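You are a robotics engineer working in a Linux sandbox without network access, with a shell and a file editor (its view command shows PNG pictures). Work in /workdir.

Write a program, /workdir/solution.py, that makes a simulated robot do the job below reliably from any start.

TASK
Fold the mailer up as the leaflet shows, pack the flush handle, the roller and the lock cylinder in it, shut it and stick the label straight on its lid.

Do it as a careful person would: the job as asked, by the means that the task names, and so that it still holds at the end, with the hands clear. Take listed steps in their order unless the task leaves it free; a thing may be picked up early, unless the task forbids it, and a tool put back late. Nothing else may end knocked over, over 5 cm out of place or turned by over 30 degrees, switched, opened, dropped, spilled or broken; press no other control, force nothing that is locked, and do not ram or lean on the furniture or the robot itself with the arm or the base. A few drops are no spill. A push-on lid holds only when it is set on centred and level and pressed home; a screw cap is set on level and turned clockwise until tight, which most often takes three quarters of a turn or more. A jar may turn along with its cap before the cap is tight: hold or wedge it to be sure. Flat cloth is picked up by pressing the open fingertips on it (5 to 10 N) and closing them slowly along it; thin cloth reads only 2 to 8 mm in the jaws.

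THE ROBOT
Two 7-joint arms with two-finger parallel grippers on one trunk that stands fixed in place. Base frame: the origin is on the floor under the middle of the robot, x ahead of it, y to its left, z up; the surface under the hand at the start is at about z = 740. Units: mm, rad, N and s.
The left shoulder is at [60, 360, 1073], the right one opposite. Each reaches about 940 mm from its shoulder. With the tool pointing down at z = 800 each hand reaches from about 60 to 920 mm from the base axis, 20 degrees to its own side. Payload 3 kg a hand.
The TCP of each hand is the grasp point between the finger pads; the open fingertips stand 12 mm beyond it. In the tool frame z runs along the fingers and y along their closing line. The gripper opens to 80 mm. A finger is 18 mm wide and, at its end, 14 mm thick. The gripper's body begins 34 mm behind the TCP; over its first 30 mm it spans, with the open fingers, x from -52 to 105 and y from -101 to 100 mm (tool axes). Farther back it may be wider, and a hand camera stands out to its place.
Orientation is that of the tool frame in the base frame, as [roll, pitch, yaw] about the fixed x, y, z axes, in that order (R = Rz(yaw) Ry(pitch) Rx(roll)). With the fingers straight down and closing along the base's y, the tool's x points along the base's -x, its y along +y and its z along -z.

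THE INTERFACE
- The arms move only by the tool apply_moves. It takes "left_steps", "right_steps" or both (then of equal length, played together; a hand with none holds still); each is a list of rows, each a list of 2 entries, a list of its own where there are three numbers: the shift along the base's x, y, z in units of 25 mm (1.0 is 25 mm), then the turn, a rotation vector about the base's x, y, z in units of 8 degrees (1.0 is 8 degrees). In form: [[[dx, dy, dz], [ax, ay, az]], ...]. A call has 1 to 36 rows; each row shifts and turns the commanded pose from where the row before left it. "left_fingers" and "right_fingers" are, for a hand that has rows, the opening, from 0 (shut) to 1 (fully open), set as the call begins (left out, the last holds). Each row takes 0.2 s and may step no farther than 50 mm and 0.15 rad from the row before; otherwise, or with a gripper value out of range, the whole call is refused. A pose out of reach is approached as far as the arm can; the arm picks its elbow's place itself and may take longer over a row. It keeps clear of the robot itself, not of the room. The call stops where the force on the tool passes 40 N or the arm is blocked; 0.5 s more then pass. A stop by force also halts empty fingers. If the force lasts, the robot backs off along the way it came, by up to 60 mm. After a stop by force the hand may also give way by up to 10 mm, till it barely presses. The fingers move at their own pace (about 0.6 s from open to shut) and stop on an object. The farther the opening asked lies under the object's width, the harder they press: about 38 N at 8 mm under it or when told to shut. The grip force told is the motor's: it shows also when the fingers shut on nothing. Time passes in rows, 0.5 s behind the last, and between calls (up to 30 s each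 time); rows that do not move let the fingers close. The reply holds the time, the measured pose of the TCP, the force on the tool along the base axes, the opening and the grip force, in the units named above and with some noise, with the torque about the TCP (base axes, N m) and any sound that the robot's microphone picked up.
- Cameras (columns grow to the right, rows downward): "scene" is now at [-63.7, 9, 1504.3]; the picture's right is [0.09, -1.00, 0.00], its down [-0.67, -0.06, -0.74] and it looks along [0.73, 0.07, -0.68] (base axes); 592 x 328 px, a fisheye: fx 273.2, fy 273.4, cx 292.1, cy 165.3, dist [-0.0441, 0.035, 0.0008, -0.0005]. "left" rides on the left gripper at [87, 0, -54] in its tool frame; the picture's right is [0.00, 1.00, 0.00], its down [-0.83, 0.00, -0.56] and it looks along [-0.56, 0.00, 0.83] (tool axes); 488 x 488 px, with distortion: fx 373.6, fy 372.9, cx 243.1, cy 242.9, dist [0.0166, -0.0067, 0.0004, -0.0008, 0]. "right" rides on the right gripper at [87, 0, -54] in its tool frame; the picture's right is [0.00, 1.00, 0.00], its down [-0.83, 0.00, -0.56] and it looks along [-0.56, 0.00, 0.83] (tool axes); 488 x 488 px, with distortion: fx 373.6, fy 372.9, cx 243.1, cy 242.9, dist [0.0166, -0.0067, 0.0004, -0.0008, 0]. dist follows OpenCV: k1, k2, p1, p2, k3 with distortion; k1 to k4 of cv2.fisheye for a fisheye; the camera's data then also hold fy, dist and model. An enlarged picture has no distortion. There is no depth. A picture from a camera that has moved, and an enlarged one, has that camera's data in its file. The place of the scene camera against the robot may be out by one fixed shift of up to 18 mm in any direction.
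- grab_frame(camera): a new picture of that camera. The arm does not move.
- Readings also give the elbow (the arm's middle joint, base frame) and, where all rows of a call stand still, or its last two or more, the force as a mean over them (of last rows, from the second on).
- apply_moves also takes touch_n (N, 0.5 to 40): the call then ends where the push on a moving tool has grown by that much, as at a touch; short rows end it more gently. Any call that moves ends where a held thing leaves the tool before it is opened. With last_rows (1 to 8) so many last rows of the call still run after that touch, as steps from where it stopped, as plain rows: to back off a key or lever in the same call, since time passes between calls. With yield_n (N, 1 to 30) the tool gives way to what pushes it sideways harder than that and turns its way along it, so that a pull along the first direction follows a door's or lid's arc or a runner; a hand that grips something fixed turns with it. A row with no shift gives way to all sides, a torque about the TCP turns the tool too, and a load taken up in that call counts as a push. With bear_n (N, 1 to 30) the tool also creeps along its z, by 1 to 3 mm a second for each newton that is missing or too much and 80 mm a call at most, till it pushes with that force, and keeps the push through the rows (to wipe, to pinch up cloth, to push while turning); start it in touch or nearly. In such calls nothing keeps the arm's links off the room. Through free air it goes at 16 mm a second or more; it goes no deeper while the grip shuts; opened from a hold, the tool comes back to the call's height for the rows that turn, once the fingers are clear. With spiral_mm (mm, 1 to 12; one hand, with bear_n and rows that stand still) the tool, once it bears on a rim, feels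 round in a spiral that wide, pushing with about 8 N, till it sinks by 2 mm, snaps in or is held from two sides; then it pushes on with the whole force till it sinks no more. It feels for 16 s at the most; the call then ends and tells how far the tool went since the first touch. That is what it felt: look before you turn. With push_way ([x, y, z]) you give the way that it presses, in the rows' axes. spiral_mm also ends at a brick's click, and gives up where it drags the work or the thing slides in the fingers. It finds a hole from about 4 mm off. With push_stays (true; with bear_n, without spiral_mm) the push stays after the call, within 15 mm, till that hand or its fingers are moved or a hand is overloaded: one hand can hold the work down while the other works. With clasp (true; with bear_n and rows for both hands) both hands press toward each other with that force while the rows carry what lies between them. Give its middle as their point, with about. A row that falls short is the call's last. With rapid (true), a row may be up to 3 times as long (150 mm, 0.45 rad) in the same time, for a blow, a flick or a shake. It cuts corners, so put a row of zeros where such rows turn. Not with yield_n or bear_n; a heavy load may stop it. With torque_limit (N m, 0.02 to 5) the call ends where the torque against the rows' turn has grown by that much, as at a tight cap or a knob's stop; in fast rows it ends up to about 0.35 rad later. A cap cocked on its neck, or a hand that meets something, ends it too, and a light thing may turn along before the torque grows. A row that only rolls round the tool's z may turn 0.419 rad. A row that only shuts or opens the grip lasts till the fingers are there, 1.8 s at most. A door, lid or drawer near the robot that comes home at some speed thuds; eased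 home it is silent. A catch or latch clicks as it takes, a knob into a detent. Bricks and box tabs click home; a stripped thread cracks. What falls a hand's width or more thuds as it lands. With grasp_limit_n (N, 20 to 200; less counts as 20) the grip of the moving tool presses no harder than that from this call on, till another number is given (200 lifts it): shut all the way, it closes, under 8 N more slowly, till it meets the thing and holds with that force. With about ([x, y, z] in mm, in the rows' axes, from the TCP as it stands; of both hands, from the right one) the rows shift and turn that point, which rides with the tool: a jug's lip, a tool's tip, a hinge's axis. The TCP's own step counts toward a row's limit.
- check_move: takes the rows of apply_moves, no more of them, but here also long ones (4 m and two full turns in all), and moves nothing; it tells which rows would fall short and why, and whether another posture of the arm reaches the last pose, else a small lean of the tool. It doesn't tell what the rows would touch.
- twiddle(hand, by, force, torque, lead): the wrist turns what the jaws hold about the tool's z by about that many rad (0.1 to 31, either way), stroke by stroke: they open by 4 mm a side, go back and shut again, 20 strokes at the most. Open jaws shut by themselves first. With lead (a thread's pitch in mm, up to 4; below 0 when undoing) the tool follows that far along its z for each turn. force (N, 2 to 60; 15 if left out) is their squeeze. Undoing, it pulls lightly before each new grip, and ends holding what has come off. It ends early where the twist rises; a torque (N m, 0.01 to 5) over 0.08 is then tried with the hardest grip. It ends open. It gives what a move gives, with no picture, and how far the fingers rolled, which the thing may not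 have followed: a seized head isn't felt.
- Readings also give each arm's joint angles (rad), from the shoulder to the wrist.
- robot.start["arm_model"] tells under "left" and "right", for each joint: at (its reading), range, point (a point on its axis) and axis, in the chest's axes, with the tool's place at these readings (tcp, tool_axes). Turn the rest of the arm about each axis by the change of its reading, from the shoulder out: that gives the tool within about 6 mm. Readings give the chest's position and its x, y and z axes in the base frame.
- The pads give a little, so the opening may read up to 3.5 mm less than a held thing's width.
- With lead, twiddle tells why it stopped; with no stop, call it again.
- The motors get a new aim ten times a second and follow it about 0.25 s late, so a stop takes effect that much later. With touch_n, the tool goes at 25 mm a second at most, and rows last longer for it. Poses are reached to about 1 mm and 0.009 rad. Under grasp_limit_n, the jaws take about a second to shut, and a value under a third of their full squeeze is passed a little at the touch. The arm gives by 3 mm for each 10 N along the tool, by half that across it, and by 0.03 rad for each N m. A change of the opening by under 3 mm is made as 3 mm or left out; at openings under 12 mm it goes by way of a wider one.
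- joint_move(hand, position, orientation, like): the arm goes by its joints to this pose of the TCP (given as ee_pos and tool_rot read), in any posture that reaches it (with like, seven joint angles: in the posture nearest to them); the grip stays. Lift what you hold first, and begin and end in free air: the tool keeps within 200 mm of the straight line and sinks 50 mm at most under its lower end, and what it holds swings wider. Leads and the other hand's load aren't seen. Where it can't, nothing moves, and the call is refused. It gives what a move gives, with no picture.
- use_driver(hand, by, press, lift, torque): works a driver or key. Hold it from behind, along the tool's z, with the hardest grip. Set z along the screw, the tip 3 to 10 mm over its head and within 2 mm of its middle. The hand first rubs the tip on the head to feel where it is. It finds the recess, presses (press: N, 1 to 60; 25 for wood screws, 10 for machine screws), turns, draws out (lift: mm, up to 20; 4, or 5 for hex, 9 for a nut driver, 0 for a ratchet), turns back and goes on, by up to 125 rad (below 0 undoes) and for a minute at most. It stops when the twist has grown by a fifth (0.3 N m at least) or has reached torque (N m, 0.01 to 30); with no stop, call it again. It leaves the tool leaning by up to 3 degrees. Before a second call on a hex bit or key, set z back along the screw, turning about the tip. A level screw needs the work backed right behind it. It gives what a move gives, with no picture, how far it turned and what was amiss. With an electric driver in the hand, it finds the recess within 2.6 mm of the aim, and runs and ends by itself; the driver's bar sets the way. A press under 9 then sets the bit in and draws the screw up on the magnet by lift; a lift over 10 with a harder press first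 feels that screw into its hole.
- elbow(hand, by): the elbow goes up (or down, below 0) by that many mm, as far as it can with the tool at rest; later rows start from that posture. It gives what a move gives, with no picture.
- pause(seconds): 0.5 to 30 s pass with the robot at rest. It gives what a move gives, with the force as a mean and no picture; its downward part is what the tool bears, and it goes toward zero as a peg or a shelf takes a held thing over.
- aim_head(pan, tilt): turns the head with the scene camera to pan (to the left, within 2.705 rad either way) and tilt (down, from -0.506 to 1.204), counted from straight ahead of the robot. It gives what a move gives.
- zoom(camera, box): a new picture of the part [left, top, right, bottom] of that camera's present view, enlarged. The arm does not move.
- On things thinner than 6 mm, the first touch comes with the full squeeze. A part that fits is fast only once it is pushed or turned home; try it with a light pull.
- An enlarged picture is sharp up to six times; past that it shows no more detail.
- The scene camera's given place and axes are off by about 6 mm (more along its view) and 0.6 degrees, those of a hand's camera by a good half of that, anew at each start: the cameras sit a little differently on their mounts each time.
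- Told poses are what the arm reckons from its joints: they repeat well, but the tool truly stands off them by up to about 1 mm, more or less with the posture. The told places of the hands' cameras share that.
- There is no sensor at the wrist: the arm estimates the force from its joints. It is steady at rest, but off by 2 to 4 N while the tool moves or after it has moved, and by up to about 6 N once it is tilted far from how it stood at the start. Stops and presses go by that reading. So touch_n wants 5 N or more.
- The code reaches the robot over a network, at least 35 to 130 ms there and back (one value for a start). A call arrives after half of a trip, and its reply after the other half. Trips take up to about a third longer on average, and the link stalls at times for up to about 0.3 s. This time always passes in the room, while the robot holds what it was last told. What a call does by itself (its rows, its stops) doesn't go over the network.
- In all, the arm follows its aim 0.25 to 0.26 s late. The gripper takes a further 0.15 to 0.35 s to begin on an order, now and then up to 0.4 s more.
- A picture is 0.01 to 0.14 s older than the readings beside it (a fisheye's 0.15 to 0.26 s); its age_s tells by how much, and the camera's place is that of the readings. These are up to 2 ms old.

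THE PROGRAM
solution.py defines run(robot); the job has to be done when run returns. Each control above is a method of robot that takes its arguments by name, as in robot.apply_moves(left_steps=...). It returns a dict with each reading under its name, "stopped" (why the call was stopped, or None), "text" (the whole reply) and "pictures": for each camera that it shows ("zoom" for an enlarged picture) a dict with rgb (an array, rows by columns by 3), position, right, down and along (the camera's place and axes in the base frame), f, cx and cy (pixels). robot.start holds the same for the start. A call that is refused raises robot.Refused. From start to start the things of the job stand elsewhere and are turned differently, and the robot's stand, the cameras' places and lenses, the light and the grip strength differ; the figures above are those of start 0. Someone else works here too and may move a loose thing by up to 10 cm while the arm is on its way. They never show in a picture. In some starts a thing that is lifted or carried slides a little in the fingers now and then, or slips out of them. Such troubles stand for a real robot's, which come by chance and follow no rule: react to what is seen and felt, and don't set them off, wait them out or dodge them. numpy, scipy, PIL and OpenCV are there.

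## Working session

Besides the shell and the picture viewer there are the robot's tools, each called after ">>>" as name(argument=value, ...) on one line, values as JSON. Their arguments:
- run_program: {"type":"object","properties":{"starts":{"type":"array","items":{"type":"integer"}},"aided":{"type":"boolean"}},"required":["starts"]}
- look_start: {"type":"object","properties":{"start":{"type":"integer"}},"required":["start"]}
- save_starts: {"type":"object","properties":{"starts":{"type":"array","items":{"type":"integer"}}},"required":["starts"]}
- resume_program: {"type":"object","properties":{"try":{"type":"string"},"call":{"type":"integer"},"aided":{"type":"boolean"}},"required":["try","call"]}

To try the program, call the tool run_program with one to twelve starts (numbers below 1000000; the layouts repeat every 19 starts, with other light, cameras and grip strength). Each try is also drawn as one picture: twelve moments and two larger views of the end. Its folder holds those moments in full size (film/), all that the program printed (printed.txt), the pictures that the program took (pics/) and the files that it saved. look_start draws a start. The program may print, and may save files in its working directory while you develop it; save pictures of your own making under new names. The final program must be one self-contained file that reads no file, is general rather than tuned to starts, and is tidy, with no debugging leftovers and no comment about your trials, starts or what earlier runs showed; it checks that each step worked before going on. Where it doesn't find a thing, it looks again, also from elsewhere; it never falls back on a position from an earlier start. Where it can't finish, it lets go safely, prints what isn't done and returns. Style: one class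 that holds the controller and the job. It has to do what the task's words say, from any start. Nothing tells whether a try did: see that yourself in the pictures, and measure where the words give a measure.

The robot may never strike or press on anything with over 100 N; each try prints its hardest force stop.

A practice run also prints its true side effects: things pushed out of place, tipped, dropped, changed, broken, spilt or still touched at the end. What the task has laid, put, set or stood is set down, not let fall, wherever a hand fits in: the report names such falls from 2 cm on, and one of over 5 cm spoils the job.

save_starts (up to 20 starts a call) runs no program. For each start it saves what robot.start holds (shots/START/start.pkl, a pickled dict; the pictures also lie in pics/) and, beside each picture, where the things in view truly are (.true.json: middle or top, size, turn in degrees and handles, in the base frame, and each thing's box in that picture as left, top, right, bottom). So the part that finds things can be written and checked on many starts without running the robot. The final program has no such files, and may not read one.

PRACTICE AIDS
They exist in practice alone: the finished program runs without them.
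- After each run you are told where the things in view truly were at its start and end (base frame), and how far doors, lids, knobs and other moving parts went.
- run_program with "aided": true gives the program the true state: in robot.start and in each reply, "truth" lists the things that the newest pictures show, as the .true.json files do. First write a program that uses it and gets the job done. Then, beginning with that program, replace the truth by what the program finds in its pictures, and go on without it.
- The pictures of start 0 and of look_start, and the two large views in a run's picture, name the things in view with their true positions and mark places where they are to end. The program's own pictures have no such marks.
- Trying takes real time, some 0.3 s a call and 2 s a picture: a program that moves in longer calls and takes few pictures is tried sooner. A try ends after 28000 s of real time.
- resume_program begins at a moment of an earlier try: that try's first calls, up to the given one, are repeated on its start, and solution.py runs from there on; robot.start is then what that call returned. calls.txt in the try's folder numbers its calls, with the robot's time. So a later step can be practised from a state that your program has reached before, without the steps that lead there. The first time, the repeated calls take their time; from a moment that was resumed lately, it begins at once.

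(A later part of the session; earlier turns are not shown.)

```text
truly, at the start (base frame, mm): mailer middle [531.0, -124.0, 741.0], turned -86.0 degrees; flush handle middle [750.0, 133.0, 748.0], turned 94.0 degrees; mailer inside top [535.0, -124.0, 743.0], turned -86.0 degrees; roller middle [375.0, 151.0, 748.0], turned 123.0 degrees; lock cylinder middle [467.0, 181.0, 747.0], turned -46.0 degrees; label middle [656.0, -441.0, 815.0], turned -95.0 degrees; mailer right wall top middle [543.0, -295.0, 741.0], turned to 0.0 degrees (shut 90.0, open 0.0); mailer right outer wall middle [541.0, -262.0, 741.0], turned to -0.0 degrees (shut 90.0, open 0.0); mailer right inner wall middle [545.0, -327.0, 741.0], turned to 0.0 degrees (shut 90.0, open 0.0); mailer right back ear middle [625.0, -248.0, 741.0], turned to 0.0 degrees (shut 90.0, open 0.0); mailer right front ear middle [456.0, -259.0, 741.0], turned to -0.0 degrees (shut 90.0, open 0.0); mailer left inner wall middle [518.0, 79.0, 741.0], turned to 0.0 degrees (shut 90.0, open 0.0); mailer left wall top middle [520.0, 46.0, 741.0], turned to 0.0 degrees (shut 90.0, open 0.0); mailer left outer wall middle [522.0, 14.0, 741.0], turned to -0.0 degrees (shut 90.0, open 0.0); mailer right lid wing middle [710.0, -231.0, 741.0], turned to 0.0 degrees (shut 90.0, open 0.0); mailer left back ear middle [607.0, 11.0, 741.0], turned to 0.0 degrees (shut 90.0, open 0.0)
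truly, at the end (base frame, mm): mailer middle [531.0, -124.0, 741.0], turned -86.0 degrees; flush handle middle [750.0, 133.0, 748.0], turned 94.0 degrees; mailer inside top [535.0, -124.0, 743.0], turned -86.0 degrees; roller middle [375.0, 151.0, 748.0], turned 123.0 degrees; lock cylinder middle [686.0, 205.0, 747.0], turned -90.0 degrees; label middle [656.0, -441.0, 815.0], turned -95.0 degrees; folded blue work t-shirt middle [558.0, 480.0, 769.0], turned -89.0 degrees; folded blue work t-shirt middle [553.0, 482.0, 749.0], turned -91.0 degrees; label feeder middle [694.0, -445.0, 777.0], turned -95.0 degrees; louvre slat middle [471.0, -745.0, 764.0], turned -90.0 degrees; louvre slat middle [501.0, -745.0, 764.0], turned -90.0 degrees; louvre slat middle [441.0, -745.0, 764.0], turned -90.0 degrees; louvre slat middle [531.0, -745.0, 764.0], turned -90.0 degrees; mailer right inner wall middle [545.0, -327.0, 741.0], turned to 0.0 degrees (shut 90.0, open 0.0); louvre slat middle [411.0, -745.0, 764.0], turned -90.0 degrees; louvre slat middle [561.0, -745.0, 764.0], turned -90.0 degrees
truly, parts that move: mailer right wall top turns from 90 (shut) to 0 (open) degrees: 0 at the start, 0 to 0 on the way, 0 at the end; mailer right outer wall turns from 90 (shut) to 0 (open) degrees: -0 at the start, -0 to -0 on the way, -0 at the end; mailer right inner wall turns from 90 (shut) to 0 (open) degrees: 0 at the start, 0 to 0 on the way, 0 at the end; mailer right back ear turns from 90 (shut) to 0 (open) degrees: 0 at the start, 0 to 0 on the way, 0 at the end; mailer right front ear turns from 90 (shut) to 0 (open) degrees: -0 at the start, -0 to -0 on the way, -0 at the end; mailer left inner wall turns from 90 (shut) to 0 (open) degrees: 0 at the start, 0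 to 0 on the way, 0 at the end; mailer left wall top turns from 90 (shut) to 0 (open) degrees: 0 at the start, 0 to 0 on the way, 0 at the end; mailer left outer wall turns from 90 (shut) to 0 (open) degrees: -0 at the start, -0 to -0 on the way, -0 at the end
Trouble in making room: the roller could not be taken
Trouble in making room: the roller could not be taken
Trouble in making room: the roller could not be taken
Trouble in making room: the roller could not be taken
Not done: making room, creasing the right inner wall, creasing the left inner wall, creasing the front wall, f

start 31: the program ran to its end; ended at 1185 s after 599 calls; force stops 7, the hardest at 51 N; side effects: none; picture: runs/091_start31/film.png
truly, at the start (base frame, mm): mailer middle [455.0, 38.0, 741.0], turned 170.0 degrees; flush handle middle [520.0, 229.0, 748.0], turned 95.0 degrees; mailer inside top [454.0, 34.0, 743.0], turned 170.0 degrees; roller middle [632.0, 228.0, 748.0], turned -18.0 degrees; lock cylinder middle [430.0, 285.0, 747.0], turned -82.0 degrees; label middle [429.0, -385.0, 815.0], turned -90.0 degrees; mailer left lid wing middle [542.0, -151.0, 741.0], turned to 0.0 degrees (shut 90.0, open 0.0); leaflet middle [805.0, -50.0, 873.0], turned -90.0 degrees; mailer left back ear middle [568.0, -68.0, 741.0], turned to 0.0 degrees (shut 90.0, open 0.0); label feeder middle [467.0, -385.0, 777.0], turned -90.0 degrees; mailer tuck flap middle [412.0, -210.0, 741.0], turned to -0.0 degrees (shut 90.0, open 0.0); mailer lid middle [426.0, -130.0, 741.0], turned to -0.0 degrees (shut 90.0, open 0.0); mailer front wall middle [470.0, 123.0, 741.0], turned to 0.0 degrees (shut 90.0, open 0.0); mailer right front ear middle [342.0, 144.0, 741.0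], turned to -0.0 degrees (shut 90.0, open 0.0); mailer left inner wall middle [655.0, 3.0, 741.0], turned to 0.0 degrees (shut 90.0, open 0.0); mailer left wall top middle [623.0, 9.0, 741.0], turned to 0.0 degrees (shut 90.0, open 0.0)
truly, at the end (base frame, mm): mailer middle [442.0, 16.0, 741.0], turned -94.0 degrees; label middle [488.0, -424.0, 927.0], turned -83.0 degrees; label feeder middle [468.0, -385.0, 777.0], turned -90.0 degrees; folded blue work t-shirt middle [458.0, 580.0, 769.0], turned -89.0 degrees; folded blue work t-shirt middle [453.0, 582.0, 749.0], turned -91.0 degrees; louvre slat middle [461.0, -645.0, 764.0], turned -90.0 degrees; louvre slat middle [431.0, -645.0, 764.0], turned -90.0 degrees; louvre slat middle [401.0, -645.0, 764.0], turned -90.0 degrees; white keeper strip middle [521.0, -640.0, 746.0], turned -1.0 degrees; louvre slat middle [371.0, -645.0, 764.0], turned -90.0 degrees; white keeper strip middle [573.0, -640.0, 746.0], turned 1.0 degrees; mailer left wall top middle [449.0, 121.0, 801.0], turned to 86.0 degrees (shut 90.0, open 0.0); louvre slat middle [341.0, -645.0, 764.0], turned -90.0 degrees; mailer left outer wall middle [450.0, 124.0, 771.0], turned to 89.5 degrees (shut 90.0, open 0.0); mailer right wall top middle [435.0, -89.0, 800.0], turned to 93.6 degrees (shut 90.0, open 0.0); mailer left inner wall middle [449.0, 117.0, 772.0], turned to 93.3 degrees (shut 90.0, open 0.0)
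truly, parts that move: mailer left lid wing turns from 90 (shut) to 0 (open) degrees: 0 at the start, -7.5 to 150.5 on the way, 89.3 at the end; mailer left back ear turns from 90 (shut) to 0 (open) degrees: 0 at the start, 0 to 145.3 on the way, 89.5 at the end; mailer tuck flap turns from 90 (shut) to 0 (open) degrees: -0 at the start, -1.3 to 114.2 on the way, 88 at the end; mailer lid turns from 90 (shut) to 0 (open) degrees: -0 at the start, -89.2 to 91.5 on the way, 91.5 at the end; mailer front wall turns from 90 (shut) to 0 (open) degrees: 0 at the start, 0 to 141.6 on the way, 89.5 at the end; mailer right front ear turns from 90 (shut) to 0 (open) degrees: -0 at the start, -96.9 to 137.2 on the way, 89.5 at the end; mailer left inner wall turns from 90 (shut) to 0 (open) degrees: 0 at the start, 0 to 154.3 on the way, 93.3 at the end; mailer left wall top turns from 90 (shut) to 0 (open) degrees: 0 at the start, 0 to 88.4 on the way, 86 at the end
Trouble in shutting the lid: stopped in row 30 (left hand): the force on the tool passed its limit at 51 N (th
Trouble in sticking the label on: stopped in row 1 (right hand): the force on the tool passed its limit at 40 
Trouble in sticking the label on: the label is not in sight
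Trouble in sticking the label on: the label is not in sight
Trouble in sticking the label on: the label is not in sight
Not done: sticking the label on, pressing the label down

start 32: the program ran to its end; ended at 1169 s after 605 calls; force stops 7, the hardest at 56 N; side effects: none; picture: runs/091_start32/film.png
truly, at the start (base frame, mm): mailer middle [434.0, 32.0, 741.0], turned -126.0 degrees; flush handle middle [716.0, 241.0, 748.0], turned -165.0 degrees; mailer inside top [437.0, 30.0, 743.0], turned -126.0 degrees; roller middle [340.0, 270.0, 748.0], turned 30.0 degrees; lock cylinder middle [427.0, 263.0, 747.0], turned -80.0 degrees; label middle [405.0, -416.0, 815.0], turned -93.0 degrees; mailer left front ear middle [443.0, 187.0, 741.0], turned to -0.0 degrees (shut 90.0, open 0.0); mailer left inner wall middle [554.0, 196.0, 741.0], turned to 0.0 degrees (shut 90.0, open 0.0); mailer left wall top middle [535.0, 170.0, 741.0], turned to 0.0 degrees (shut 90.0, open 0.0); mailer left outer wall middle [516.0, 143.0, 741.0], turned to -0.0 degrees (shut 90.0, open 0.0); mailer right lid wing middle [502.0, -165.0, 741.0], turned to 0.0 degrees (shut 90.0, open 0.0); mailer right back ear middle [425.0, -123.0, 741.0], turned to 0.0 degrees (shut 90.0, open 0.0); mailer lid middle [571.0, -69.0, 741.0], turned to -0.0 degrees (shut 90.0, open 0.0); mailer tuck flap middle [637.0, -117.0, 741.0], turned to -0.0 degrees (shut 90.0, open 0.0); mailer left back ear middle [579.0, 87.0, 741.0], turned to 0.0 degrees (shut 90.0, open 0.0); folded blue work t-shirt middle [508.0, 580.0, 769.0], turned -89.0 degrees
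truly, at the end (base frame, mm): mailer middle [409.0, -22.0, 741.0], turned -90.0 degrees; flush handle middle [438.0, 17.0, 751.0], turned 92.0 degrees; mailer inside top [413.0, -22.0, 743.0], turned -90.0 degrees; roller middle [414.0, -86.0, 751.0], turned 1.0 degrees; lock cylinder middle [399.0, 0.0, 750.0], turned -90.0 degrees; label middle [405.0, -416.0, 815.0], turned -93.0 degrees; label feeder middle [443.0, -418.0, 777.0], turned -93.0 degrees; folded blue work t-shirt middle [508.0, 580.0, 769.0], turned -89.0 degrees; folded blue work t-shirt middle [503.0, 582.0, 749.0], turned -91.0 degrees; louvre slat middle [481.0, -645.0, 764.0], turned -90.0 degrees; louvre slat middle [451.0, -645.0, 764.0], turned -90.0 degrees; louvre slat middle [511.0, -645.0, 764.0], turned -90.0 degrees; louvre slat middle [421.0, -645.0, 764.0], turned -90.0 degrees; louvre slat middle [391.0, -645.0, 764.0], turned -90.0 degrees; white keeper strip middle [571.0, -640.0, 746.0], turned -1.0 degrees; louvre slat middle [361.0, -645.0, 764.0], turned -90.0 degrees
truly, parts that move: mailer left front ear turns from 90 (shut) to 0 (open) degrees: -0 at the start, -96.7 to 137.5 on the way, 89.5 at the end; mailer left inner wall turns from 90 (shut) to 0 (open) degrees: 0 at the start, 0 to 154.2 on the way, 85.5 at the end; mailer left wall top turns from 90 (shut) to 0 (open) degrees: 0 at the start, 0 to 94.9 on the way, 94.9 at the end; mailer left outer wall turns from 90 (shut) to 0 (open) degrees: -0 at the start, -1.3 to 90.5 on the way, 89.6 at the end; mailer right lid wing turns from 90 (shut) to 0 (open) degrees: 0 at the start, 0 to 151.1 on the way, 89.6 at the end; mailer right back ear turns from 90 (shut) to 0 (open) degrees: 0 at the start, 0 to 146.5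 on the way, 89.5 at the end; mailer lid turns from 90 (shut) to 0 (open) degrees: -0 at the start, -90.2 to 27.5 on the way, 9.2 at the end; mailer tuck flap turns from 90 (shut) to 0 (open) degrees: -0 at the start, -1.6 to 122.7 on the way, 88 at the end
Trouble in making room: the roller could not be taken
Trouble in shutting the lid: stopped in row 29 (right hand): the force on the tool passed its limit at 48 N (t
Trouble in shutting the lid: stopped in row 21 (right hand): the force on the tool passed its limit at 44 N (t
Trouble in shutting the lid: stopped in row 21 (right hand): the force on the tool passed its limit at 56 N (t
Trouble in shutting the lid: stopped in row 22 (right hand): the force on the tool passed its limit at 55 N (t
Not done: shutting the lid, sticking the label on, pressing the label down

start 34: the program ran to its end; ended at 1011 s after 503 calls; force stops 6, the hardest at 60 N; side effects: none; picture: runs/091_start34/film.png
truly, at the start (base frame, mm): mailer middle [536.0, -101.0, 741.0], turned -111.0 degrees; flush handle middle [775.0, 125.0, 748.0], turned -120.0 degrees; mailer inside top [540.0, -102.0, 743.0], turned -111.0 degrees; roller middle [463.0, 246.0, 748.0], turned -132.0 degrees; lock cylinder middle [570.0, 289.0, 747.0], turned -53.0 degrees; label middle [575.0, -399.0, 815.0], turned -109.0 degrees; mailer right back ear middle [569.0, -252.0, 741.0], turned to 0.0 degrees (shut 90.0, open 0.0); label feeder middle [611.0, -412.0, 777.0], turned -109.0 degrees; mailer right lid wing middle [654.0, -272.0, 741.0], turned to 0.0 degrees (shut 90.0, open 0.0); mailer right outer wall middle [487.0, -230.0, 741.0], turned to -0.0 degrees (shut 90.0, open 0.0); mailer right wall top middle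 [476.0, -261.0, 741.0], turned to 0.0 degrees (shut 90.0, open 0.0); mailer right inner wall middle [464.0, -291.0, 741.0], turned to 0.0 degrees (shut 90.0, open 0.0); mailer back wall middle [617.0, -131.0, 741.0], turned to -0.0 degrees (shut 90.0, open 0.0); mailer lid middle [696.0, -161.0, 741.0], turned to -0.0 degrees (shut 90.0, open 0.0); mailer right front ear middle [411.0, -192.0, 741.0], turned to -0.0 degrees (shut 90.0, open 0.0); mailer tuck flap middle [771.0, -190.0, 741.0], turned to -0.0 degrees (shut 90.0, open 0.0)
truly, at the end (base frame, mm): mailer middle [462.0, -26.0, 741.0], turned -97.0 degrees; flush handle middle [478.0, 13.0, 751.0], turned 85.0 degrees; mailer inside top [466.0, -26.0, 743.0], turned -97.0 degrees; roller middle [459.0, -90.0, 751.0], turned -3.0 degrees; lock cylinder middle [433.0, 0.0, 750.0], turned -95.0 degrees; label middle [575.0, -399.0, 815.0], turned -109.0 degrees; label feeder middle [611.0, -412.0, 777.0], turned -109.0 degrees; folded blue work t-shirt middle [608.0, 580.0, 769.0], turned -89.0 degrees; louvre slat middle [491.0, -645.0, 764.0], turned -90.0 degrees; louvre slat middle [461.0, -645.0, 764.0], turned -90.0 degrees; louvre slat middle [521.0, -645.0, 764.0], turned -90.0 degrees; louvre slat middle [431.0, -645.0, 764.0], turned -90.0 degrees; folded blue work t-shirt middle [603.0, 582.0, 749.0], turned -91.0 degrees; louvre slat middle [551.0, -645.0, 764.0], turned -90.0 degrees; louvre slat middle [581.0, -645.0, 764.0], turned -90.0 degrees; mailer right lid wing middle [478.0, -125.0, 853.0], turned to 89.1 degrees (shut 90.0, open 0.0)
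truly, parts that move: mailer right back ear turns from 90 (shut) to 0 (open) degrees: 0 at the start, 0 to 146.9 on the way, 89.5 at the end; mailer right lid wing turns from 90 (shut) to 0 (open) degrees: 0 at the start, 0 to 150.9 on the way, 89.1 at the end; mailer right outer wall turns from 90 (shut) to 0 (open) degrees: -0 at the start, -10.1 to 90.4 on the way, 89.5 at the end; mailer right wall top turns from 90 (shut) to 0 (open) degrees: 0 at the start, 0 to 88.9 on the way, 86.4 at the end; mailer right inner wall turns from 90 (shut) to 0 (open) degrees: 0 at the start, 0 to 154.3 on the way, 92.9 at the end; mailer back wall turns from 90 (shut) to 0 (open) degrees: -0 at the start, -0 to 91.1 on the way, 90.8 at the end; mailer lid turns from 90 (shut) to 0 (open) degrees: -0 at the start, -89.3 to 27.3 on the way, 9.3 at the end; mailer right front ear turns from 90 (shut) to 0 (open) degrees: -0 at the start, -10.5 to 137.5 on the way, 89.5 at the end
Trouble in shutting the lid: stopped in row 29 (right hand): the force on the tool passed its limit at 58 N (t
Trouble in shutting the lid: stopped in row 22 (right hand): the force on the tool passed its limit at 41 N (t
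Trouble in shutting the lid: stopped in row 21 (right hand): the force on the tool passed its limit at 54 N (t
Trouble in shutting the lid: stopped in row 22 (right hand): the force on the tool passed its limit at 60 N (t
Not done: shutting the lid, sticking the label on, pressing the label down
```

```bash
cd /workdir; cp -r src src_v3; cat src/g_finish.py
```

```text
    # ---- the lid's flaps

    @staticmethod
    def on_lid(lid, pose):
        """A pose given in the lid's frame: from its crease, y runs along it and z inward."""
        rot = turn('x', 90 + lid)
        return LID_CREASE + rot.apply(pose[0]), rot * pose[1]

    def lid_angle(self):
        return self.state['lid'] + self.state['back'] - 90

    def hold_tray(self, hand):
        """Hold the front wall; once a wing is folded, the hand stays upright to be clear of it."""
        self.hold_front(hand, *((45, 52, 0) if self.state['left wing'] > 45 else ()))

    def fold_tuck(self):
        """Bend the tuck flap inward and the lid back, so that the hand stays nearly upright."""
        def pose(lid, tuck):
            along, side = vec(0, cos(tuck), sin(tuck)), vec(-1, 0, 0)
            rot = axes(-cos(20) * along - sin(20) * side, cos(20) * side - sin(20) * along)
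            return self.on_lid(lid, (vec(-35, 109.5, 0) + 36 * along, rot))

        start, bent, rest = (self.lid_angle(), self.state['tuck']), (-92, 115), (-54, 68)
        self.hold_tray('right')
        self.overbend('left', [pose(*angles) for angles in np.linspace(start, bent, 13)],
                      [pose(*angles) for angles in np.linspace(bent, rest, 5)[1:]], 50, 40, 55)
        self.state.update(lid=rest[0], tuck=rest[1])
        self.let_go('right', 24)

    def fold_wing(self, hand):
        """Sweep a wing of the lid inward with the shut fingertips."""
        s, lid = SIDE[hand], self.lid_angle()
        rot = turn('z', s * 10) * turn('y', s * 45) * ACROSS

        def pose(angle, radius=40):
            corner = np.interp(angle, (120, 145), (14, -14))
            point = (s * (97 + radius * cos(angle) + 1.5 * sin(angle)), 58, radius * sin(angle) - 1.5 * cos(angle))
            return self.on_lid(lid, at(point, rot, (0, s * corner, 12)))

        sweep = [pose(angle) for angle in np.linspace(0, 154, 18)]
        self.hold_tray(OTHER[hand])
        self.travel({hand: [back(pose(-12, 70), 60), *sweep]}, {hand: 0})
        self.move({hand: [back(pose(-12, 70), 10), pose(-12, 42)]}, step=20)
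        self.move({hand: sweep}, step=8, wait=50)
        self.state[f'{hand} wing'] = 88
        self.move({hand: [*(pose(angle) for angle in np.linspace(154, 75, 6)[1:]), back(pose(75), 70)]})
        self.let_go(OTHER[hand], 24)

    # ---- packing

    def in_tray(self, name):
        """Whether the left hand's camera shows a good part of an item in the tray."""
        view = self.view_from('left', (0, 0, 0), turn('x', -22) * ACROSS, 300)
        floor = self.placed(lattice((-100, -52), (100, 52), 2), self.mailer_place())[None, :, :2]
        area = 4 * self.from_above(view, self.looks_like(view, name) * ~view['hidden'], floor, 12).sum()
        return area > 0.3 * ITEMS[name][0] * ITEMS[name][1]

    def pack(self, name):
        """Carry an item low over the table to the tray's side, and from there over its wall."""
        point, rot, opening, nudge = BERTHS[name]
        upright = axes([0, 0, -1], rot.apply([1, 0, 0]))
        beside = at((-215, -10, 35), upright)
        over = [at((-185, -25, 85), upright), at((point[0], -40, 85), rot), at((*point[:2], 75), rot)]

        def fetch(pose):
            x, y, _ = pose[0]
            x = min(x, -235) if y > -100 else x
            halfway = self.route('left', pose, beside, 0)[2][1]
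            return [at((x, y, 35), pose[1]), at(((x - 235) / 2, y / 2, 35), halfway), beside]

        if name in self.fetched and self.in_tray(name):
            return
        if self.cramped(name):
            self.set_aside(name)
        self.pick(name, lambda pose: [*fetch(pose), *over, at(point, rot)])
        self.fetched.add(name)
        self.carry(fetch(self.taken))
        if not self.unmoved():
            raise Trouble('the mailer has been moved')
        self.carry(over)
        self.set_down(at(point, rot))
        self.move({'left': shifted(self.now('left'), dy=nudge)}, step=8, strict=False)
        self.move(jaws={'left': opening}, wait=3, loose=True)
        self.move({'left': [at((point[0], -10, 85), rot), at((point[0], -35, 120), upright)]}, step=15, loose=True)
        if not self.in_tray(name):
            raise Trouble(f'the {name} is not in the tray')

    # ---- shutting

    def raise_lid(self):
        """Push the lid upright from behind while the other hand holds the tray."""
        holder = self.far_hand()
        hand, s = OTHER[holder], -SIDE[holder]
        start, rot = self.lid_angle(), turn('x', -30) * turn('y', s * 12) * ALONG[hand]

        def pose(lid, gap=0):
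            deep = np.interp(lid, (-36, -28), (8, 0))
            point, _ = self.on_lid(lid, (vec(s * 45, 101.5 + deep, -1.5 - gap), rot))
            return at(point, rot, (0, s * 14, 12 - deep))

        push = [pose(lid) for lid in np.linspace(start, 5, 12)]
        self.hold_tray(holder)
        self.travel({hand: [back(pose(start, 14), 70), *push]}, {hand: 0})
        self.move({hand: pose(start, 14)}, step=20)
        self.move({hand: push}, step=10, wait=40)
        self.state.update(lid=-15, tuck=60)
        self.move({hand: [*(pose(lid) for lid in np.linspace(5, -27, 4)[1:]), back(pose(-27), 70)]})
        self.let_go(holder, 24, 32)
        self.move({holder: shifted(self.now(holder), -s * 50, -25)})

    def shut_lid(self):
        """Lead the tuck in behind the front wall and press the lid home.

        The hand sits astride the lid's far crease, one fingertip on the tuck and one on the
        lid. The tuck is bent no more than it must be: its spring is what keeps the lid shut.
        """
        hand = OTHER[self.far_hand()]
        s, lid = SIDE[hand], self.lid_angle()

        def astride(lid, tuck, reach):
            point = vec(s * 20, 109.5 + reach * cos(tuck) + 1.5 * sin(tuck), reach * sin(tuck) - 1.5 * cos(tuck))
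            rot = turn('x', max(lid - np.degrees(np.arccos((point[2] + 1.5) / 70)), -40)) * ALONG[hand]
            return at(self.on_lid(lid, (point, rot))[0], rot, (0, s * 35, 12))

        def pressing(lid, pitch, dz=0):
            rot = turn('x', pitch) * ALONG[hand]
            return shifted(at(self.on_lid(lid, (vec(s * 20, 37, -1.5), rot))[0], rot, (0, -s * 40, 12)), dz=dz)

        if lid < 66:
            way = [(lid, self.state['tuck'] - 10, 40), (np.clip(lid + 3, 12, 66), 100, 40),
                   (np.clip(lid + 5, 30, 66), 114, 40), (66, 114, 40), (77, 108, 24)]
            path = [astride(*values) for ends in zip(way, way[1:]) for values in np.linspace(*ends, 9)[1:]]
            self.approach({hand: [back(astride(*way[0]), 45), *path[::4], pressing(91, -10)]}, {hand: 70})
            self.move({hand: astride(*way[0])}, step=20)
            self.state['lid'] = 40
            self.move({hand: path}, step=8, loose=True)
        else:
            self.approach({hand: [pressing(79, 2, 40), pressing(91, -10)]}, {hand: 80})
        self.move({hand: pressing(79, 2)}, {hand: 80}, step=4, wait=2, loose=True)
        self.move({hand: [pressing(83, -10), pressing(91, -10, -3)]}, step=4, wait=50, loose=True)
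        self.state.update({'lid': 90, 'tuck': 90, 'left wing': 90, 'right wing': 90})
        self.move({hand: shifted(self.now(hand), dz=60)}, step=10, loose=True)

    # ---- the label

    @staticmethod
    def slanted(rise, hold):
        """A hand that comes at the label from the front, by so many degrees over the level."""
        swing, side = hold
        toward, right = vec(0, -cos(rise), sin(rise)), vec(1, 0, 0)
        return axes(-cos(swing) * toward - sin(swing) * right, side * (cos(swing) * right - sin(swing) * toward))

    def laying(self, hold, height, opening=0):
        """The pose that has the lower fingertip at a height over the lid as the label is laid."""
        rot = self.slanted(52, hold)
        return at((14, -35.8 + 0.33 * height, 60.5 + height), rot, (0, opening / 2 * np.sign(-rot.apply([0, 1, 0])[2]), 12))

    def peel_label(self):
        """Pinch the end of the label that sticks out of the feeder, and peel it up."""
        def path(rise, hold):
            grip = at((0, -22.5 - 11 * cos(rise), LABEL_HEIGHT + 11 * sin(rise)), self.slanted(rise, hold))
            peel = [shifted(grip, 0, dy, dz) for dy, dz in ((1, 12), (6, 30), (18, 55), (32, 90))]
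            return [self.seen_from(self.label, pose) for pose in (back(grip, 50), grip, *peel)]

        self.seek_label()
        later = {hold: self.best_ease('right', [self.laying(hold, 110), shifted(self.laying(hold, 18), dy=-40)])
                 for hold in HOLDS}
        ways = sorted(itertools.product((38, 48, 58), HOLDS),
                      key=lambda way: way[0] / 200 - min(self.best_ease('right', path(*way)), later[way[1]]))
        for rise, hold in ways[:5]:
            if self.suit('right', path(rise, hold)):
                break
        else:
            raise Trouble('the label is out of reach')
        ready, grip, *peel = path(rise, hold)
        self.travel({'right': [ready, grip, *peel]}, {'right': 46})
        self.move({'right': grip}, step=10, wait=1)
        self.move(jaws={'right': 0}, wait=4)
        self.hold = hold
        self.move({'right': peel}, step=6)

    def lay_label(self):
        """Set the label's far edge on the lid, and roll the rest down after it."""
        pose = partial(self.laying, self.hold)
        self.travel({'right': [pose(110), shifted(pose(18), dy=-40)]})
        self.move({'right': pose(75)}, step=10, wait=5)
        self.hold = None
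        for height in (62, 45, 30, 18):
            self.move({'right': pose(height)}, step=5, wait=1, loose=True)
        self.move({'right': pose(18, 16)}, {'right': 16}, wait=3, loose=True)
        self.move({'right': shifted(self.now('right'), dy=-14)}, step=3, loose=True)
        self.move({'right': shifted(self.now('right'), dy=-25)}, step=5, loose=True)
        self.move({'right': shifted(self.now('right'), dz=50)})

    def label_on_lid(self):
        """The label's place on the lid, or None."""
        lid = np.zeros(MAP.shape[:2], np.uint8)
        self.paint(lid, self.placed(corners((-80, -40, 0), (80, 40, 0)), self.mailer_place()))
        self.park(*HANDS)
        return self.find_label(self.mailer_picture(), LID_CREASE[2], lid)

    def put_label_on(self):
        if self.hold is None:
            if self.label_on_lid() is not None:
                return
            self.peel_label()
            self.look()
        self.lay_label()
        if self.label_on_lid() is None:
            raise Trouble('the label is not on the lid')

    def press_label(self):
        """Dab the label down from its far end to its near one."""
        place = self.label_on_lid()
        if place is None:
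            raise Trouble('the label is not on the lid')
        x, y, _ = self.seen_from(place, (vec(0, 0, 0), ACROSS))[0]
        dabs = [at((x, y + dy, 57.5 + 0.03 * dy + up), ACROSS) for dy in (36, 18, 0, -18, -36) for up in (9, 0, 0, 9)]
        self.approach({'right': [shifted(dabs[0], dz=25), *dabs]}, {'right': 24})
        self.move({'right': dabs}, step=5)

    # ---- the job

    def steps(self):
        """Each step's name and action, and the least angles that creases must have after it."""
        return [
            ('finding the blank', self.survey, {}),
            ('making room', self.make_room, {}),
            *((f'creasing the {hand} inner wall', partial(self.raise_flap, hand, 'inner'), {f'{hand} inner': 70})
              for hand in HANDS[::-1]),
            ('creasing the front wall', self.rock_forward, {'front': 36}),
            *((f'folding the {hand} back ear', partial(self.raise_flap, hand, 'back ear'), {f'{hand} back ear': 72})
              for hand in HANDS[::-1]),
            ('raising the front wall', self.bend_front_wall, {'front': 64}),
            ('standing the front wall upright', self.crank_front_wall,
             {'front': 79, 'left front ear': -40, 'right front ear': -40}),
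            *((f'folding the {hand} front ear', partial(self.fold_front_ear, hand), {f'{hand} front ear': 62})
              for hand in HANDS),
            ('rolling up the right side', self.fold_right_side,
             {'tilt': -5, 'back': 75, 'right outer': 75, 'right top': 65}),
            ('rolling up the left side', self.fold_left_side, {'left outer': 75, 'left top': 65}),
            ('folding the tuck', self.fold_tuck, {'lid': -75, 'tuck': 52}),
            *((f'folding the {hand} wing', partial(self.fold_wing, hand), {f'{hand} wing': 74}) for hand in HANDS),
            *((f'packing the {name}', partial(self.pack, name), {}) for name in ITEMS),
            ('raising the lid', self.raise_lid, {'lid': -32, 'tuck': 40}),
            ('shutting the lid', self.shut_lid, {'lid': 82}),
            ('sticking the label on', self.put_label_on, {}),
            ('pressing the label down', self.press_label, {}),
        ]

    def review(self, goals):
        """Look at the mailer with the hands out of the way; returns the creases that fall short."""
        self.park(*HANDS)
        more = []
        if 'lid' in goals:
            lean = np.interp(self.state['lid'], (40, 80), (21, 36))
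            more = [self.view_from('left', (0, 30, 70), turn('y', -lean) * ALONG['left'], 340)]
            self.park('left')
        self.look([name for name in goals if name not in self.locked], more)
        return [name for name, angle in goals.items() if self.state[name] < angle]

    def get_clear(self):
        """Put back an item that is carried, let go of the mailer, and park the hands."""
        self.settle(*HANDS)
        taken, self.taken = self.taken, None
        if taken and self.opening('left') > 10:
            low = self.now('left')[0][0] < -200
            with suppress(Trouble):
                self.carry(self.route('left', self.now('left'), shifted(taken, dz=30), 30 if low else None))
                self.set_down(taken)
        hands = [hand for hand in HANDS if not self.parked(hand) and (hand == 'left' or self.hold is None)]
        self.move(jaws={hand: np.clip(self.opening(hand) + 16, 28, 80) for hand in hands if self.grips(hand)},
                  wait=2, strict=False, loose=True)
        for hand in hands:
            if self.now(hand)[0][2] < self.mailer_points()[:, 2].max() - TABLE + 25:
                self.move({hand: back(self.now(hand), 50)}, step=15, strict=False, loose=True)
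        self.park(*HANDS)

    def attempt(self, name, action, goals):
        """Do a step, and again if it did not work; returns whether it is done."""
        for again in range(4):
            try:
                if again:
                    self.get_clear()
                    if self.backdrop and not self.review(goals) and goals:
                        return True
                action()
                short = self.review(goals)
                if not short:
                    return True
                print(f'Trouble in {name}: not folded far enough: {", ".join(short)}')
            except (Trouble, self.robot.Refused) as trouble:
                print(f'Trouble in {name}: {trouble}')
        return False

    def run(self):
        steps = self.steps()
        while steps and self.attempt(*steps[0]):
            steps.pop(0)
        if steps:
            self.hold = None
            with suppress(Trouble, self.robot.Refused):
                self.get_clear()
                self.move(jaws=dict.fromkeys(HANDS, 40), wait=2, loose=True)
            print('Not done:', ', '.join(name for name, _, _ in steps))


def run(robot):
    MailerJob(robot).run()
```

```bash
cd /workdir; cat lg.sh; sh lg.sh 091 19 | tail -60 | cut -c1-330
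```

```text
# lg.sh RUN START [from-step]
sed -n "/^${3:-00} /,\$p" runs/$1_start$2/log.txt | grep -v "^  \[[0-9]*\] posture" | sed 's/:[0-9][0-9][0-9]*//g; s/ (1 is at the shoulder)//; s/; the commanded pose is now.* @/ @/; s/; the commanded pose is now.*//; s/suit < travel < //; s/approach < //' | cut -c1-${W:-190}
        l p[-119.   16.   35.] e[ 1.5 -0.7  3.8] F[1. 0. 0.] o2.8 q[-0.7  1.1  1.2  2.4 -1.7  0.9  1.3] | r p[103.  -8.  38.] e[ 3.8 -0.2 -1.5] F[-2.  0.  1.] o17.5 q[-0.9  1.2  1.2  2.5 -1.
  [407] STOP stopped in row 3 (right hand): the held thing left the tool @ roll_side < fold_right_side
        l p[-120.   16.   35.] e[ 1.2 -0.7  3.7] F[ 2. -0.  0.] o2.8 q[-0.7  1.1  1.2  2.4 -1.7  0.9  1.3] | r p[105.  -6.  35.] e[ 2.9  1.6 -1.9] F[-3.  0.  0.] o10.2 q[-0.9  1.2  1.2  2.5 
  [412] STOP stopped in row 1 (right hand): the force on the tool passed its limit at 40 N (the reading @ roll_side < fold_right_side
        l p[-120.   16.   35.] e[ 0.9 -0.2  3.9] F[-2. -2.  2.] o2.8 q[-0.7  1.1  1.2  2.4 -1.7  0.9  1.3] | r p[104.  -7.  29.] e[ 0.1  1.3 -6.6] F[2. 2. 1.] o9.2 q[-0.9  1.2  1.2  2.5 -1.6
  [413] heard: click, click roll_side < fold_right_side
  [419] look 0.73 moved[-1.3  1.4 -2.9] err[-0.8 -0.1  0.1]  
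12 rolling up the left side @419 t=763 cpu=30
  [421] suit right 0.61 True [ 366. -123.  842.] pinch
  [444] STOP stopped in row 3 (left hand): the held thing left the tool @ roll_side < fold_left_side
        l p[-102.   -7.   37.] e[-3.1  0.8 -2.3] F[1. 1. 1.] o17.0 q[-0.7  1.2  1.2  2.4 -1.5  1.1  1.5] | r p[ 67. -58.  50.] e[-0.7 -0.9 -0.1] F[-0. -0.  0.] o2.8 q[ 1.1  0.3 -0.4  2.6  1.
  [450] STOP stopped in row 1 (left hand): the force on the tool passed its limit at 40 N (the readings @ roll_side < fold_left_side
        l p[-104.   -7.   30.] e[ 0.   0.7 -5.9] F[-3.  0.  1.] o9.0 q[-0.7  1.2  1.2  2.4 -1.5  1.   1.5] | r p[ 68. -58.  50.] e[ 0.2 -0.2  0. ] F[4. 0. 0.] o2.8 q[ 1.1  0.3 -0.4  2.6  1.9
  [453] heard: click, click roll_side < fold_left_side
  [460] look 0.79 moved[-1.2  0.1 -0.1] err[-1.1  0.5  0.2]  
13 folding the tuck @460 t=842 cpu=30
  [461] suit right 0.60 True [ 364. -123.  842.] pinch
  [482] look 0.77 moved[-1.9 -0.5 -0.2] err[-0.4 -0.7  0.3]  back=89(+0) lid=-53(+0) tuck=67(+1) Lbe=90(+0) Lfe=90(+0) Louter=90(+0) Ltop=87(+3) Linner=93(-3)
14 folding the left wing @482 t=888 cpu=32
  [483] suit right 0.59 True [ 361. -124.  842.] pinch
  [498] look 0.83 moved[-0.6  0.7 -0.3] err[-1.4 -0.5  0.1]  
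15 folding the right wing @498 t=931 cpu=33
  [514] look 0.85 moved[-0.6  0.5 -0.1] err[-0.8  0.3  0.3]  Rwing=89(+1)
16 packing the flush handle @514 t=972 cpu=33
  [527] STOP stopped in row 7 (left hand): the force on the tool changed by as much as was asked; the c @ set_down < pack
        l p[-53.   5.  39.] e[ -0.2  -0.5 -47.8] F[-0.  1. -1.] o31.8 q[-0.5  1.   1.2  2.3 -1.7  0.9  0.2]
  [533] in_tray flush handle True (array([-35.1,   8.1,  11. ]), 0, 0)
  [535] look 0.82 moved[ 0.8 -0.3 -0.3] err[-0.5  0.   0.3]  
17 packing the roller @535 t=1004 cpu=34
  [538] locate roller [586.3 309.8 142.6] changed 2 err [ 1.3 -8.2] 1
  [540] locate roller [586.8 309.6 142.7] changed 0 err [ 1.8 -8.4] 1
  [554] in_tray roller True (array([56.8,  6.2, 11. ]), 0, 89)
  [556] look 0.87 moved[ 0.5 -1.  -0.3] err[-0.6 -0.7  0.3]  
18 packing the lock cylinder @556 t=1034 cpu=35
  [575] in_tray lock cylinder True (array([-22.3, -30.5,  10. ]), 8, 1)
  [577] look 0.83 moved[ 0.6  0.7 -0.3] err[-0.8 -0.9  0.3]  
19 raising the lid @577 t=1064 cpu=36
  [598] look 0.73 moved[-0.2  0.9  0.7] err[-1.3 -1.6 -0.3]  lid=-13(+3) tuck=55(+0) Lwing=75(+17)
20 shutting the lid @598 t=1110 cpu=37
  [604] STOP stopped in row 29 (right hand): the force on the tool passed its limit at 56 N (the readin @ shut_lid
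        r p[ 19.   7. 123.] e[ -0.8 -83.  -65.5] F[2. 2. 6.] o70.5 q[-0.7  1.1  1.4  2.3 -1.1  1.2 -0.1]
  [604] raised at shut_lid
Trouble in shutting the lid: stopped in row 29 (right hand): the force on the tool passed its limit at 56 N (the readings are from after the stop)
  [612] look 0.73 moved[ 4.3  1.6 -0.7] err[-1.2 -1.2  0.6]  lid=6(+3) tuck=69(-14) Ltop=95(-5) Linner=86(+4) Lwing=75(+16)
  [617] STOP stopped in row 22 (right hand): the force on the tool passed its limit at 47 N (the readin @ shut_lid
        r p[ 19.   5. 122.] e[ -1.4 -40.7 -59.2] F[ 1. -0.  4.] o70.2 q[-0.7  1.1  1.4  2.3 -1.1  1.2 -0.1]
  [617] raised at shut_lid
Trouble in shutting the lid: stopped in row 22 (right hand): the force on the tool passed its limit at 47 N (the readings are from after the stop)
  [625] look 0.64 moved[-11.8   3.2   0.4] err[-0.6 -1.7  0.1]  lid=6(+3) tuck=71(-17) Lwing=74(+18)
  [630] STOP stopped in row 21 (right hand): the force on the tool passed its limit at 52 N (the readin @ shut_lid
        r p[ 20.   6. 122.] e[ -0.4 -36.7 -58.1] F[-1.  0.  8.] o70.2 q[-0.7  1.2  1.4  2.3 -1.1  1.2 -0.1]
  [630] raised at shut_lid
Trouble in shutting the lid: stopped in row 21 (right hand): the force on the tool passed its limit at 52 N (the readings are from after the stop)
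  [640] look 0.59 moved[-1.4  1.7  0.9] err[-0.6 -1.3  0.1]  lid=6(+3) tuck=71(-17) Lwing=73(+18)
  [645] STOP stopped in row 21 (right hand): the force on the tool passed its limit at 57 N (the readin @ shut_lid
        r p[ 19.   5. 122.] e[ -1.  -37.5 -58.7] F[2. 1. 6.] o70.2 q[-0.7  1.2  1.4  2.3 -1.1  1.2 -0.1]
  [645] raised at shut_lid
Trouble in shutting the lid: stopped in row 21 (right hand): the force on the tool passed its limit at 57 N (the readings are from after the stop)
Not done: shutting the lid, sticking the label on, pressing the label down
end @649 t=1212
```

```bash
cd /workdir; cat src/z_dev.py; cat t.py
```

```text
import pickle, base64, zlib, time, traceback
np.set_printoptions(precision=1, suppress=True, linewidth=200)


LOG = open('calls.pkl', 'wb'); SEEN = open('seen.pkl', 'wb'); OUT = open('log.txt', 'w'); say = print
def print(*a, **k):
    say(*a, **k, file=OUT, flush=True)
    if a and str(a[0]).startswith(('Trouble', 'Not done')): say(' '.join(map(str, a))[:110])


class Counter:
    def __init__(s, robot, n): s._r = robot; s.n = n; s.truth = {}; s.start = robot.start; s.Refused = robot.Refused; s.upd(robot.start)
    def upd(s, r):
        s.fresh = {t['name']: t for t in r.get('truth') or []}; s.truth.update(s.fresh)
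    def __getattr__(s, name):
        def call(**k):
            s.n += 1
            try: r = getattr(s._r, name)(**k)
            except s.Refused as e: print('  [%d] REFUSED' % s.n, name, str(e)[:160]); raise
            if name in ('zoom', 'grab_frame'): s.upd(r)
            elif name != 'check_move': pickle.dump((s.n, name, k, {a: b for a, b in r.items() if a not in ('pictures', 'truth', 'arm_model')}, where()), LOG); LOG.flush()
            if name == 'check_move': s.check = ' '.join('%s: %s' % (h, str(r.get(h + ' hand would fall short'))[:110]) for h in HANDS if r.get(h + ' hand would fall short'))
            return r
        return call


def where(frames=None):
    names = [f for f in (frames or traceback.extract_stack()) if f.name not in ('move', 'run', 'call', 'take', 'where', 'script', 'attempt', '<module>', '<lambda>', 'st', 'act') and f.filename == where.__code__.co_filename]
    return ' < '.join('%s:%d' % (f.name, f.lineno) for f in names[::-1][:4])
def true_name(n): return 'mailer ' + {'front': 'front wall', 'back': 'back wall', 'tuck': 'tuck flap'}.get(n, n.replace('wing', 'lid wing').replace('outer', 'outer wall').replace('inner', 'inner wall').replace('top', 'wall top'))
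def short(n): return n.replace('left ', 'L').replace('right ', 'R').replace('front ear', 'fe').replace('back ear', 'be')


class Dev(MailerJob):
    KEEP = ('state', 'aim', 'table_tint', 'table_light', 'items', 'overview', 'label', 'edge', 'table', 'room', 'head_room', 'off_way', 'origin', 'heading', 'work', 'shown', 'backdrop', 'locked', 'fetched', 'taken', 'hold')
    shown = {}

    def force(s, h): return s.heading.inv().apply(s.reading[h + '_force'])

    def st(s, tag, end='\n'):
        print('  [%d] %s' % (s.robot.n, tag), ' | '.join('%s p%s e%s F%s o%.1f q%s' % (h[0], s.to_work(s.measured(h))[0].round(), s.heading.inv().apply(s.measured(h)[0] - s.aim[h][0]), s.force(h).round(), s.opening(h), s.joints(h)) for h in HANDS if not s.parked(h)), end=end)

    def take(s, r):
        super().take(r)
        if r['stopped']: s.st('STOP ' + r['stopped'][:90] + ' @ ' + where() + '\n       ')
        for l in r['text'].splitlines():
            if 'short' in l or 'reach' in l: print('  [%d] !' % s.robot.n, l[:200], where())
        if 'heard' in r['text']: print('  [%d]' % s.robot.n, [l for l in r['text'].splitlines() if 'heard' in l][0][:60], where())

    def move(s, paths=None, *a, **k):
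        ok = super().move(paths, *a, **k)
        lag = max(np.linalg.norm(s.measured(h)[0] - s.aim[h][0]) for h in HANDS)
        if lag > 14 or VERBOSE: s.st('lag ' + where())
        for h in HANDS:
            if paths and h in paths:
                e = s.follow(h, s.joints(h), [s.measured(h)])[1]
                if e < 0.45: print('  [%d] ease %s %.2f' % (s.robot.n, h, e), s.joints(h), where())
        return ok

    def park_in(s, h, posture):
        super().park_in(h, posture)
        print('  [%d] posture %s %d off %.2f' % (s.robot.n, h, [p is posture for p in POSTURES].index(True), np.abs(s.joints(h) - s.parked_joints(h, posture)).max()))

    def suit(s, h, path):
        r = super().suit(h, path); e = s.ease(h, path)
        if e < 0.7 or not r: print('  [%d] suit %s %.2f' % (s.robot.n, h, e), r, s.to_base(path[0])[0].round(), where())
        return r

    def can_reach(s, p):
        ok = super().can_reach(p)
        if not ok: print('  [%d] unreachable' % s.robot.n, s.robot.check)
        return ok

    def true_state(s, T=None):
        T = T or s.robot.fresh; out = {n: T[true_name(n)]['now'] for n in CREASES if true_name(n) in T}
        if 'mailer' in T: out.update(x=T['mailer']['centre'][0], y=T['mailer']['centre'][1], yaw=T['mailer']['yaw'], tilt=T['mailer']['tilt'])
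        return out

    def picture(s, camera, around=None):
        s.view = super().picture(camera, around); s.view['n'] = s.robot.n
        pickle.dump(dict(view={k: v for k, v in s.view.items() if k not in ('rgb', 'chroma', 'hidden')}, state=dict(s.state), truth=s.robot.fresh, where=where(), items=dict(s.items), locked=set(s.locked), label=s.label,
                         reading={k: v for k, v in s.reading.items() if k not in ('pictures', 'truth', 'arm_model')}, tint=s.table_tint, light=s.table_light), SEEN); SEEN.flush()
        return s.view

    def ang(s, tag='', cams=('scene',)):
        t = {}
        for c in cams: s.robot.grab_frame(camera=c); t.update(s.true_state())
        loc = s.to_work((vec(t['x'], t['y'], TABLE), NEUTRAL))[0][:2] if 'x' in t else ''
        print('  [%d] %s true:' % (s.robot.n, tag), loc, t.get('yaw'), t.get('tilt'), ' '.join('%s=%d' % (short(n), round(t[n])) for n in CREASES if n in t and abs(t[n] - s.shown.get(n, 0)) > 1.5))
        s.shown = {**s.shown, **t}

    def measure(s, views, changed=()):
        s.share = super().measure(views, changed); return s.share

    def look(s, changed=(), more=()):
        before = dict(s.state); T = dict(s.robot.fresh) if more else {}
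        try: super().look(changed, more)
        finally:
            t = s.true_state({**T, **s.robot.fresh})
            if not t:
                print('  [%d] look %.2f' % (s.robot.n, s.share), s.mailer_place(), ' '.join('%s=%d' % (short(n), round(s.state[n])) for n in CREASES if abs(s.state[n] - s.shown.get(n, 0)) > 2.5)); s.shown = dict(s.state)
            else:
                d = [wrap(s.state[k] - t[k]) for k in ('x', 'y', 'yaw')] if 'x' in t else []
                print('  [%d] look %.2f moved%s err%s' % (s.robot.n, s.share, vec(*[wrap(t.get(k, s.state[k]) - before[k]) for k in ('x', 'y', 'yaw')]), np.array(d)), 'tilt%d' % t['tilt'] if t.get('tilt') else '',
                      ' '.join('%s=%d(%+d)' % (short(n), round(t[n]), round(s.state[n] - t[n])) for n in CREASES if n in t and (n in changed or abs(t[n] - s.shown.get(n, 0)) > 3.5 or abs(s.state[n] - t[n]) > 6)))
                s.shown = {**s.shown, **t}

    def unmoved(s):
        r = super().unmoved()
        if not r: print('  [%d] NOT unmoved' % s.robot.n, s.mailer_place(), [s.true_state().get(k) for k in ('x', 'y', 'yaw')], where())
        return r

    def locate(s, name):
        r = super().locate(name); t = s.robot.truth.get(name)
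        if t and (VERBOSE or r > 4 or np.linalg.norm(s.items[name][:2] - t['centre'][:2]) > 7):
            print('  [%d] locate' % s.robot.n, name, s.items[name], 'changed %.0f' % r, 'err', s.items[name][:2] - t['centre'][:2], '%.0f' % wrap(s.items[name][2] - t['yaw'], 180))
        return r

    def in_tray(s, name):
        r = super().in_tray(name); t = s.robot.fresh.get(name)
        print('  [%d] in_tray' % s.robot.n, name, r, t and (s.to_work((vec(*t['centre']), ACROSS))[0], t['tilt'], round(wrap(t['yaw'] - s.state['yaw'], 180))))
        return r

    def find_label(s, view, height, allowed=1):
        r = super().find_label(view, height, allowed); t = s.robot.fresh.get('label')
        print('  [%d] label' % s.robot.n, height, r, t and (t['centre'], t['yaw'], t['tilt'], 'rel %.0f' % wrap(t['yaw'] - s.true_state().get('yaw', 0))), 'mine %.1f' % wrap(r[2] - s.state['yaw']) if r is not None else '')
        return r

    def lay_label(s): print('  hold', s.hold); super().lay_label()

    def cages(s, way):
        r = super().cages(way); print('  cages', len(way), r[:2]); return r

    def plan_places(s):
        way, work = super().plan_places(); print('  edge', s.edge, 'start', way[0], 'stage', way[-1], 'work', work, len(way)); return way, work

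    def spare_place(s, name, lean):
        s.spot = super().spare_place(name, lean); print('  [%d] aside' % s.robot.n, name, s.items[name], s.spot, lean); return s.spot

    def save(s, name):
        d = {k: getattr(s, k) for k in s.KEEP if hasattr(s, k)}
        if d.get('overview'): d['overview'] = {**{k: v for k, v in d['overview'].items() if k not in ('chroma', 'card', 'hidden', 'dark')}, 'rgb': np.zeros(d['overview']['rgb'].shape, np.uint8)}
        d.update(n=s.robot.n, arms=s.arms, chest=s.chest, step=name)
        pickle.dump(d, open('ck_%s.pkl' % name, 'wb'))

    def attempt(s, name, action, goals):
        i = [n for n, _, _ in MailerJob.steps(s)].index(name)
        s.save('%02d' % i); print('%02d %s @%d t=%.0f cpu=%.0f' % (i, name, s.robot.n, s.reading['time'], time.process_time()))
        def act():
            try: action()
            except Trouble as e:
                print('  [%d] raised at' % s.robot.n, where(traceback.extract_tb(e.__traceback__))); raise
        return super().attempt(name, act, goals)

    def steps(s): return super().steps()[int(getattr(s, 'step', 0)):LAST + 1]


def run(robot):
    d = pickle.loads(zlib.decompress(base64.b64decode(CHECKPOINT))) if CHECKPOINT else {'n': 0}
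    c = Counter(robot, d.pop('n'))
    if 'arms' in d: c.start = {**c.start, 'arm_model': d['arms']}
    job = Dev(c); job.__dict__.update(d)
    script(job)
    job.save('%02d' % (LAST + 1)); print('end @%d t=%.0f' % (job.robot.n, job.reading['time']))


def trace(j, cams=('scene',)):
    mv = j.move
    def move(*a, **k):
        ok = mv(*a, **k); j.st('m', ''); j.ang('', cams); return ok
    j.move = move


LAST = 99
def script(j): j.run()
from off import *
def calls(p):
    f=open(p,'rb')
    try:
        while True: yield pickle.load(f)
    except EOFError: return
if __name__=='__main__':
  for k in (0,1,4,5):
    st=pickle.load(open(f'shots/{k}/start.pkl','rb')); o=new(st); o.arms=st['arm_model']; o.chest=vec(*st['chest position'])
    prev=st
    print('start',k)
    for n,name,a,r,w in calls(f'runs/089_start{k}/calls.pkl'):
        if name=='apply_moves':
            for h in HANDS:
                steps=a[h+'_steps']
                if np.abs(np.array(steps)).sum()<0.1: continue
                o.reading=prev; p,R=o.measured(h); poses=[]
                for d,t in steps: p=p+25*np.array(d); R=Rotation.from_rotvec(8*np.array(t),degrees=True)*R; poses.append((p,R))
                q,e=o.follow(h,vec(*prev[h+'_joint angles']),poses); qt=vec(*r[h+'_joint angles'])
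                if np.abs(q-qt).max()>0.12: print(n,h[0],np.round(prev[h+'_joint angles'],1),'->',qt.round(1),'pred',q.round(1),'e %.2f'%e,'dt %.1f/%.1f'%(r['time']-prev['time'],len(steps)*.2+.6))
        prev=r
def seen(run):
    files=[f for f in sorted(glob.glob(f'runs/{run}/pics/*.png')) if '/000_' not in f]
    S=list(calls(f'runs/{run}/seen.pkl'))
    for s,f in zip(S[::-1],files[::-1]): s['file']=f
    return S
def restore(s,run=None,ck=None):
    o=new(s['reading'])
    if ck: o.__dict__.update(pickle.load(open(f'runs/{run}/ck_{ck}.pkl','rb')))
    o.state={'tilt':0.,**s['state']}; o.items=dict(s['items']); o.locked=s['locked']; o.label=s['label']; o.table_tint=s['tint']; o.table_light=s['light']
    v=dict(s['view']); v['rgb']=cv2.imread(s['file'])[:,:,::-1].copy(); o.work_on_mailer()
    return o,o.prepare(v,v['camera'])
```

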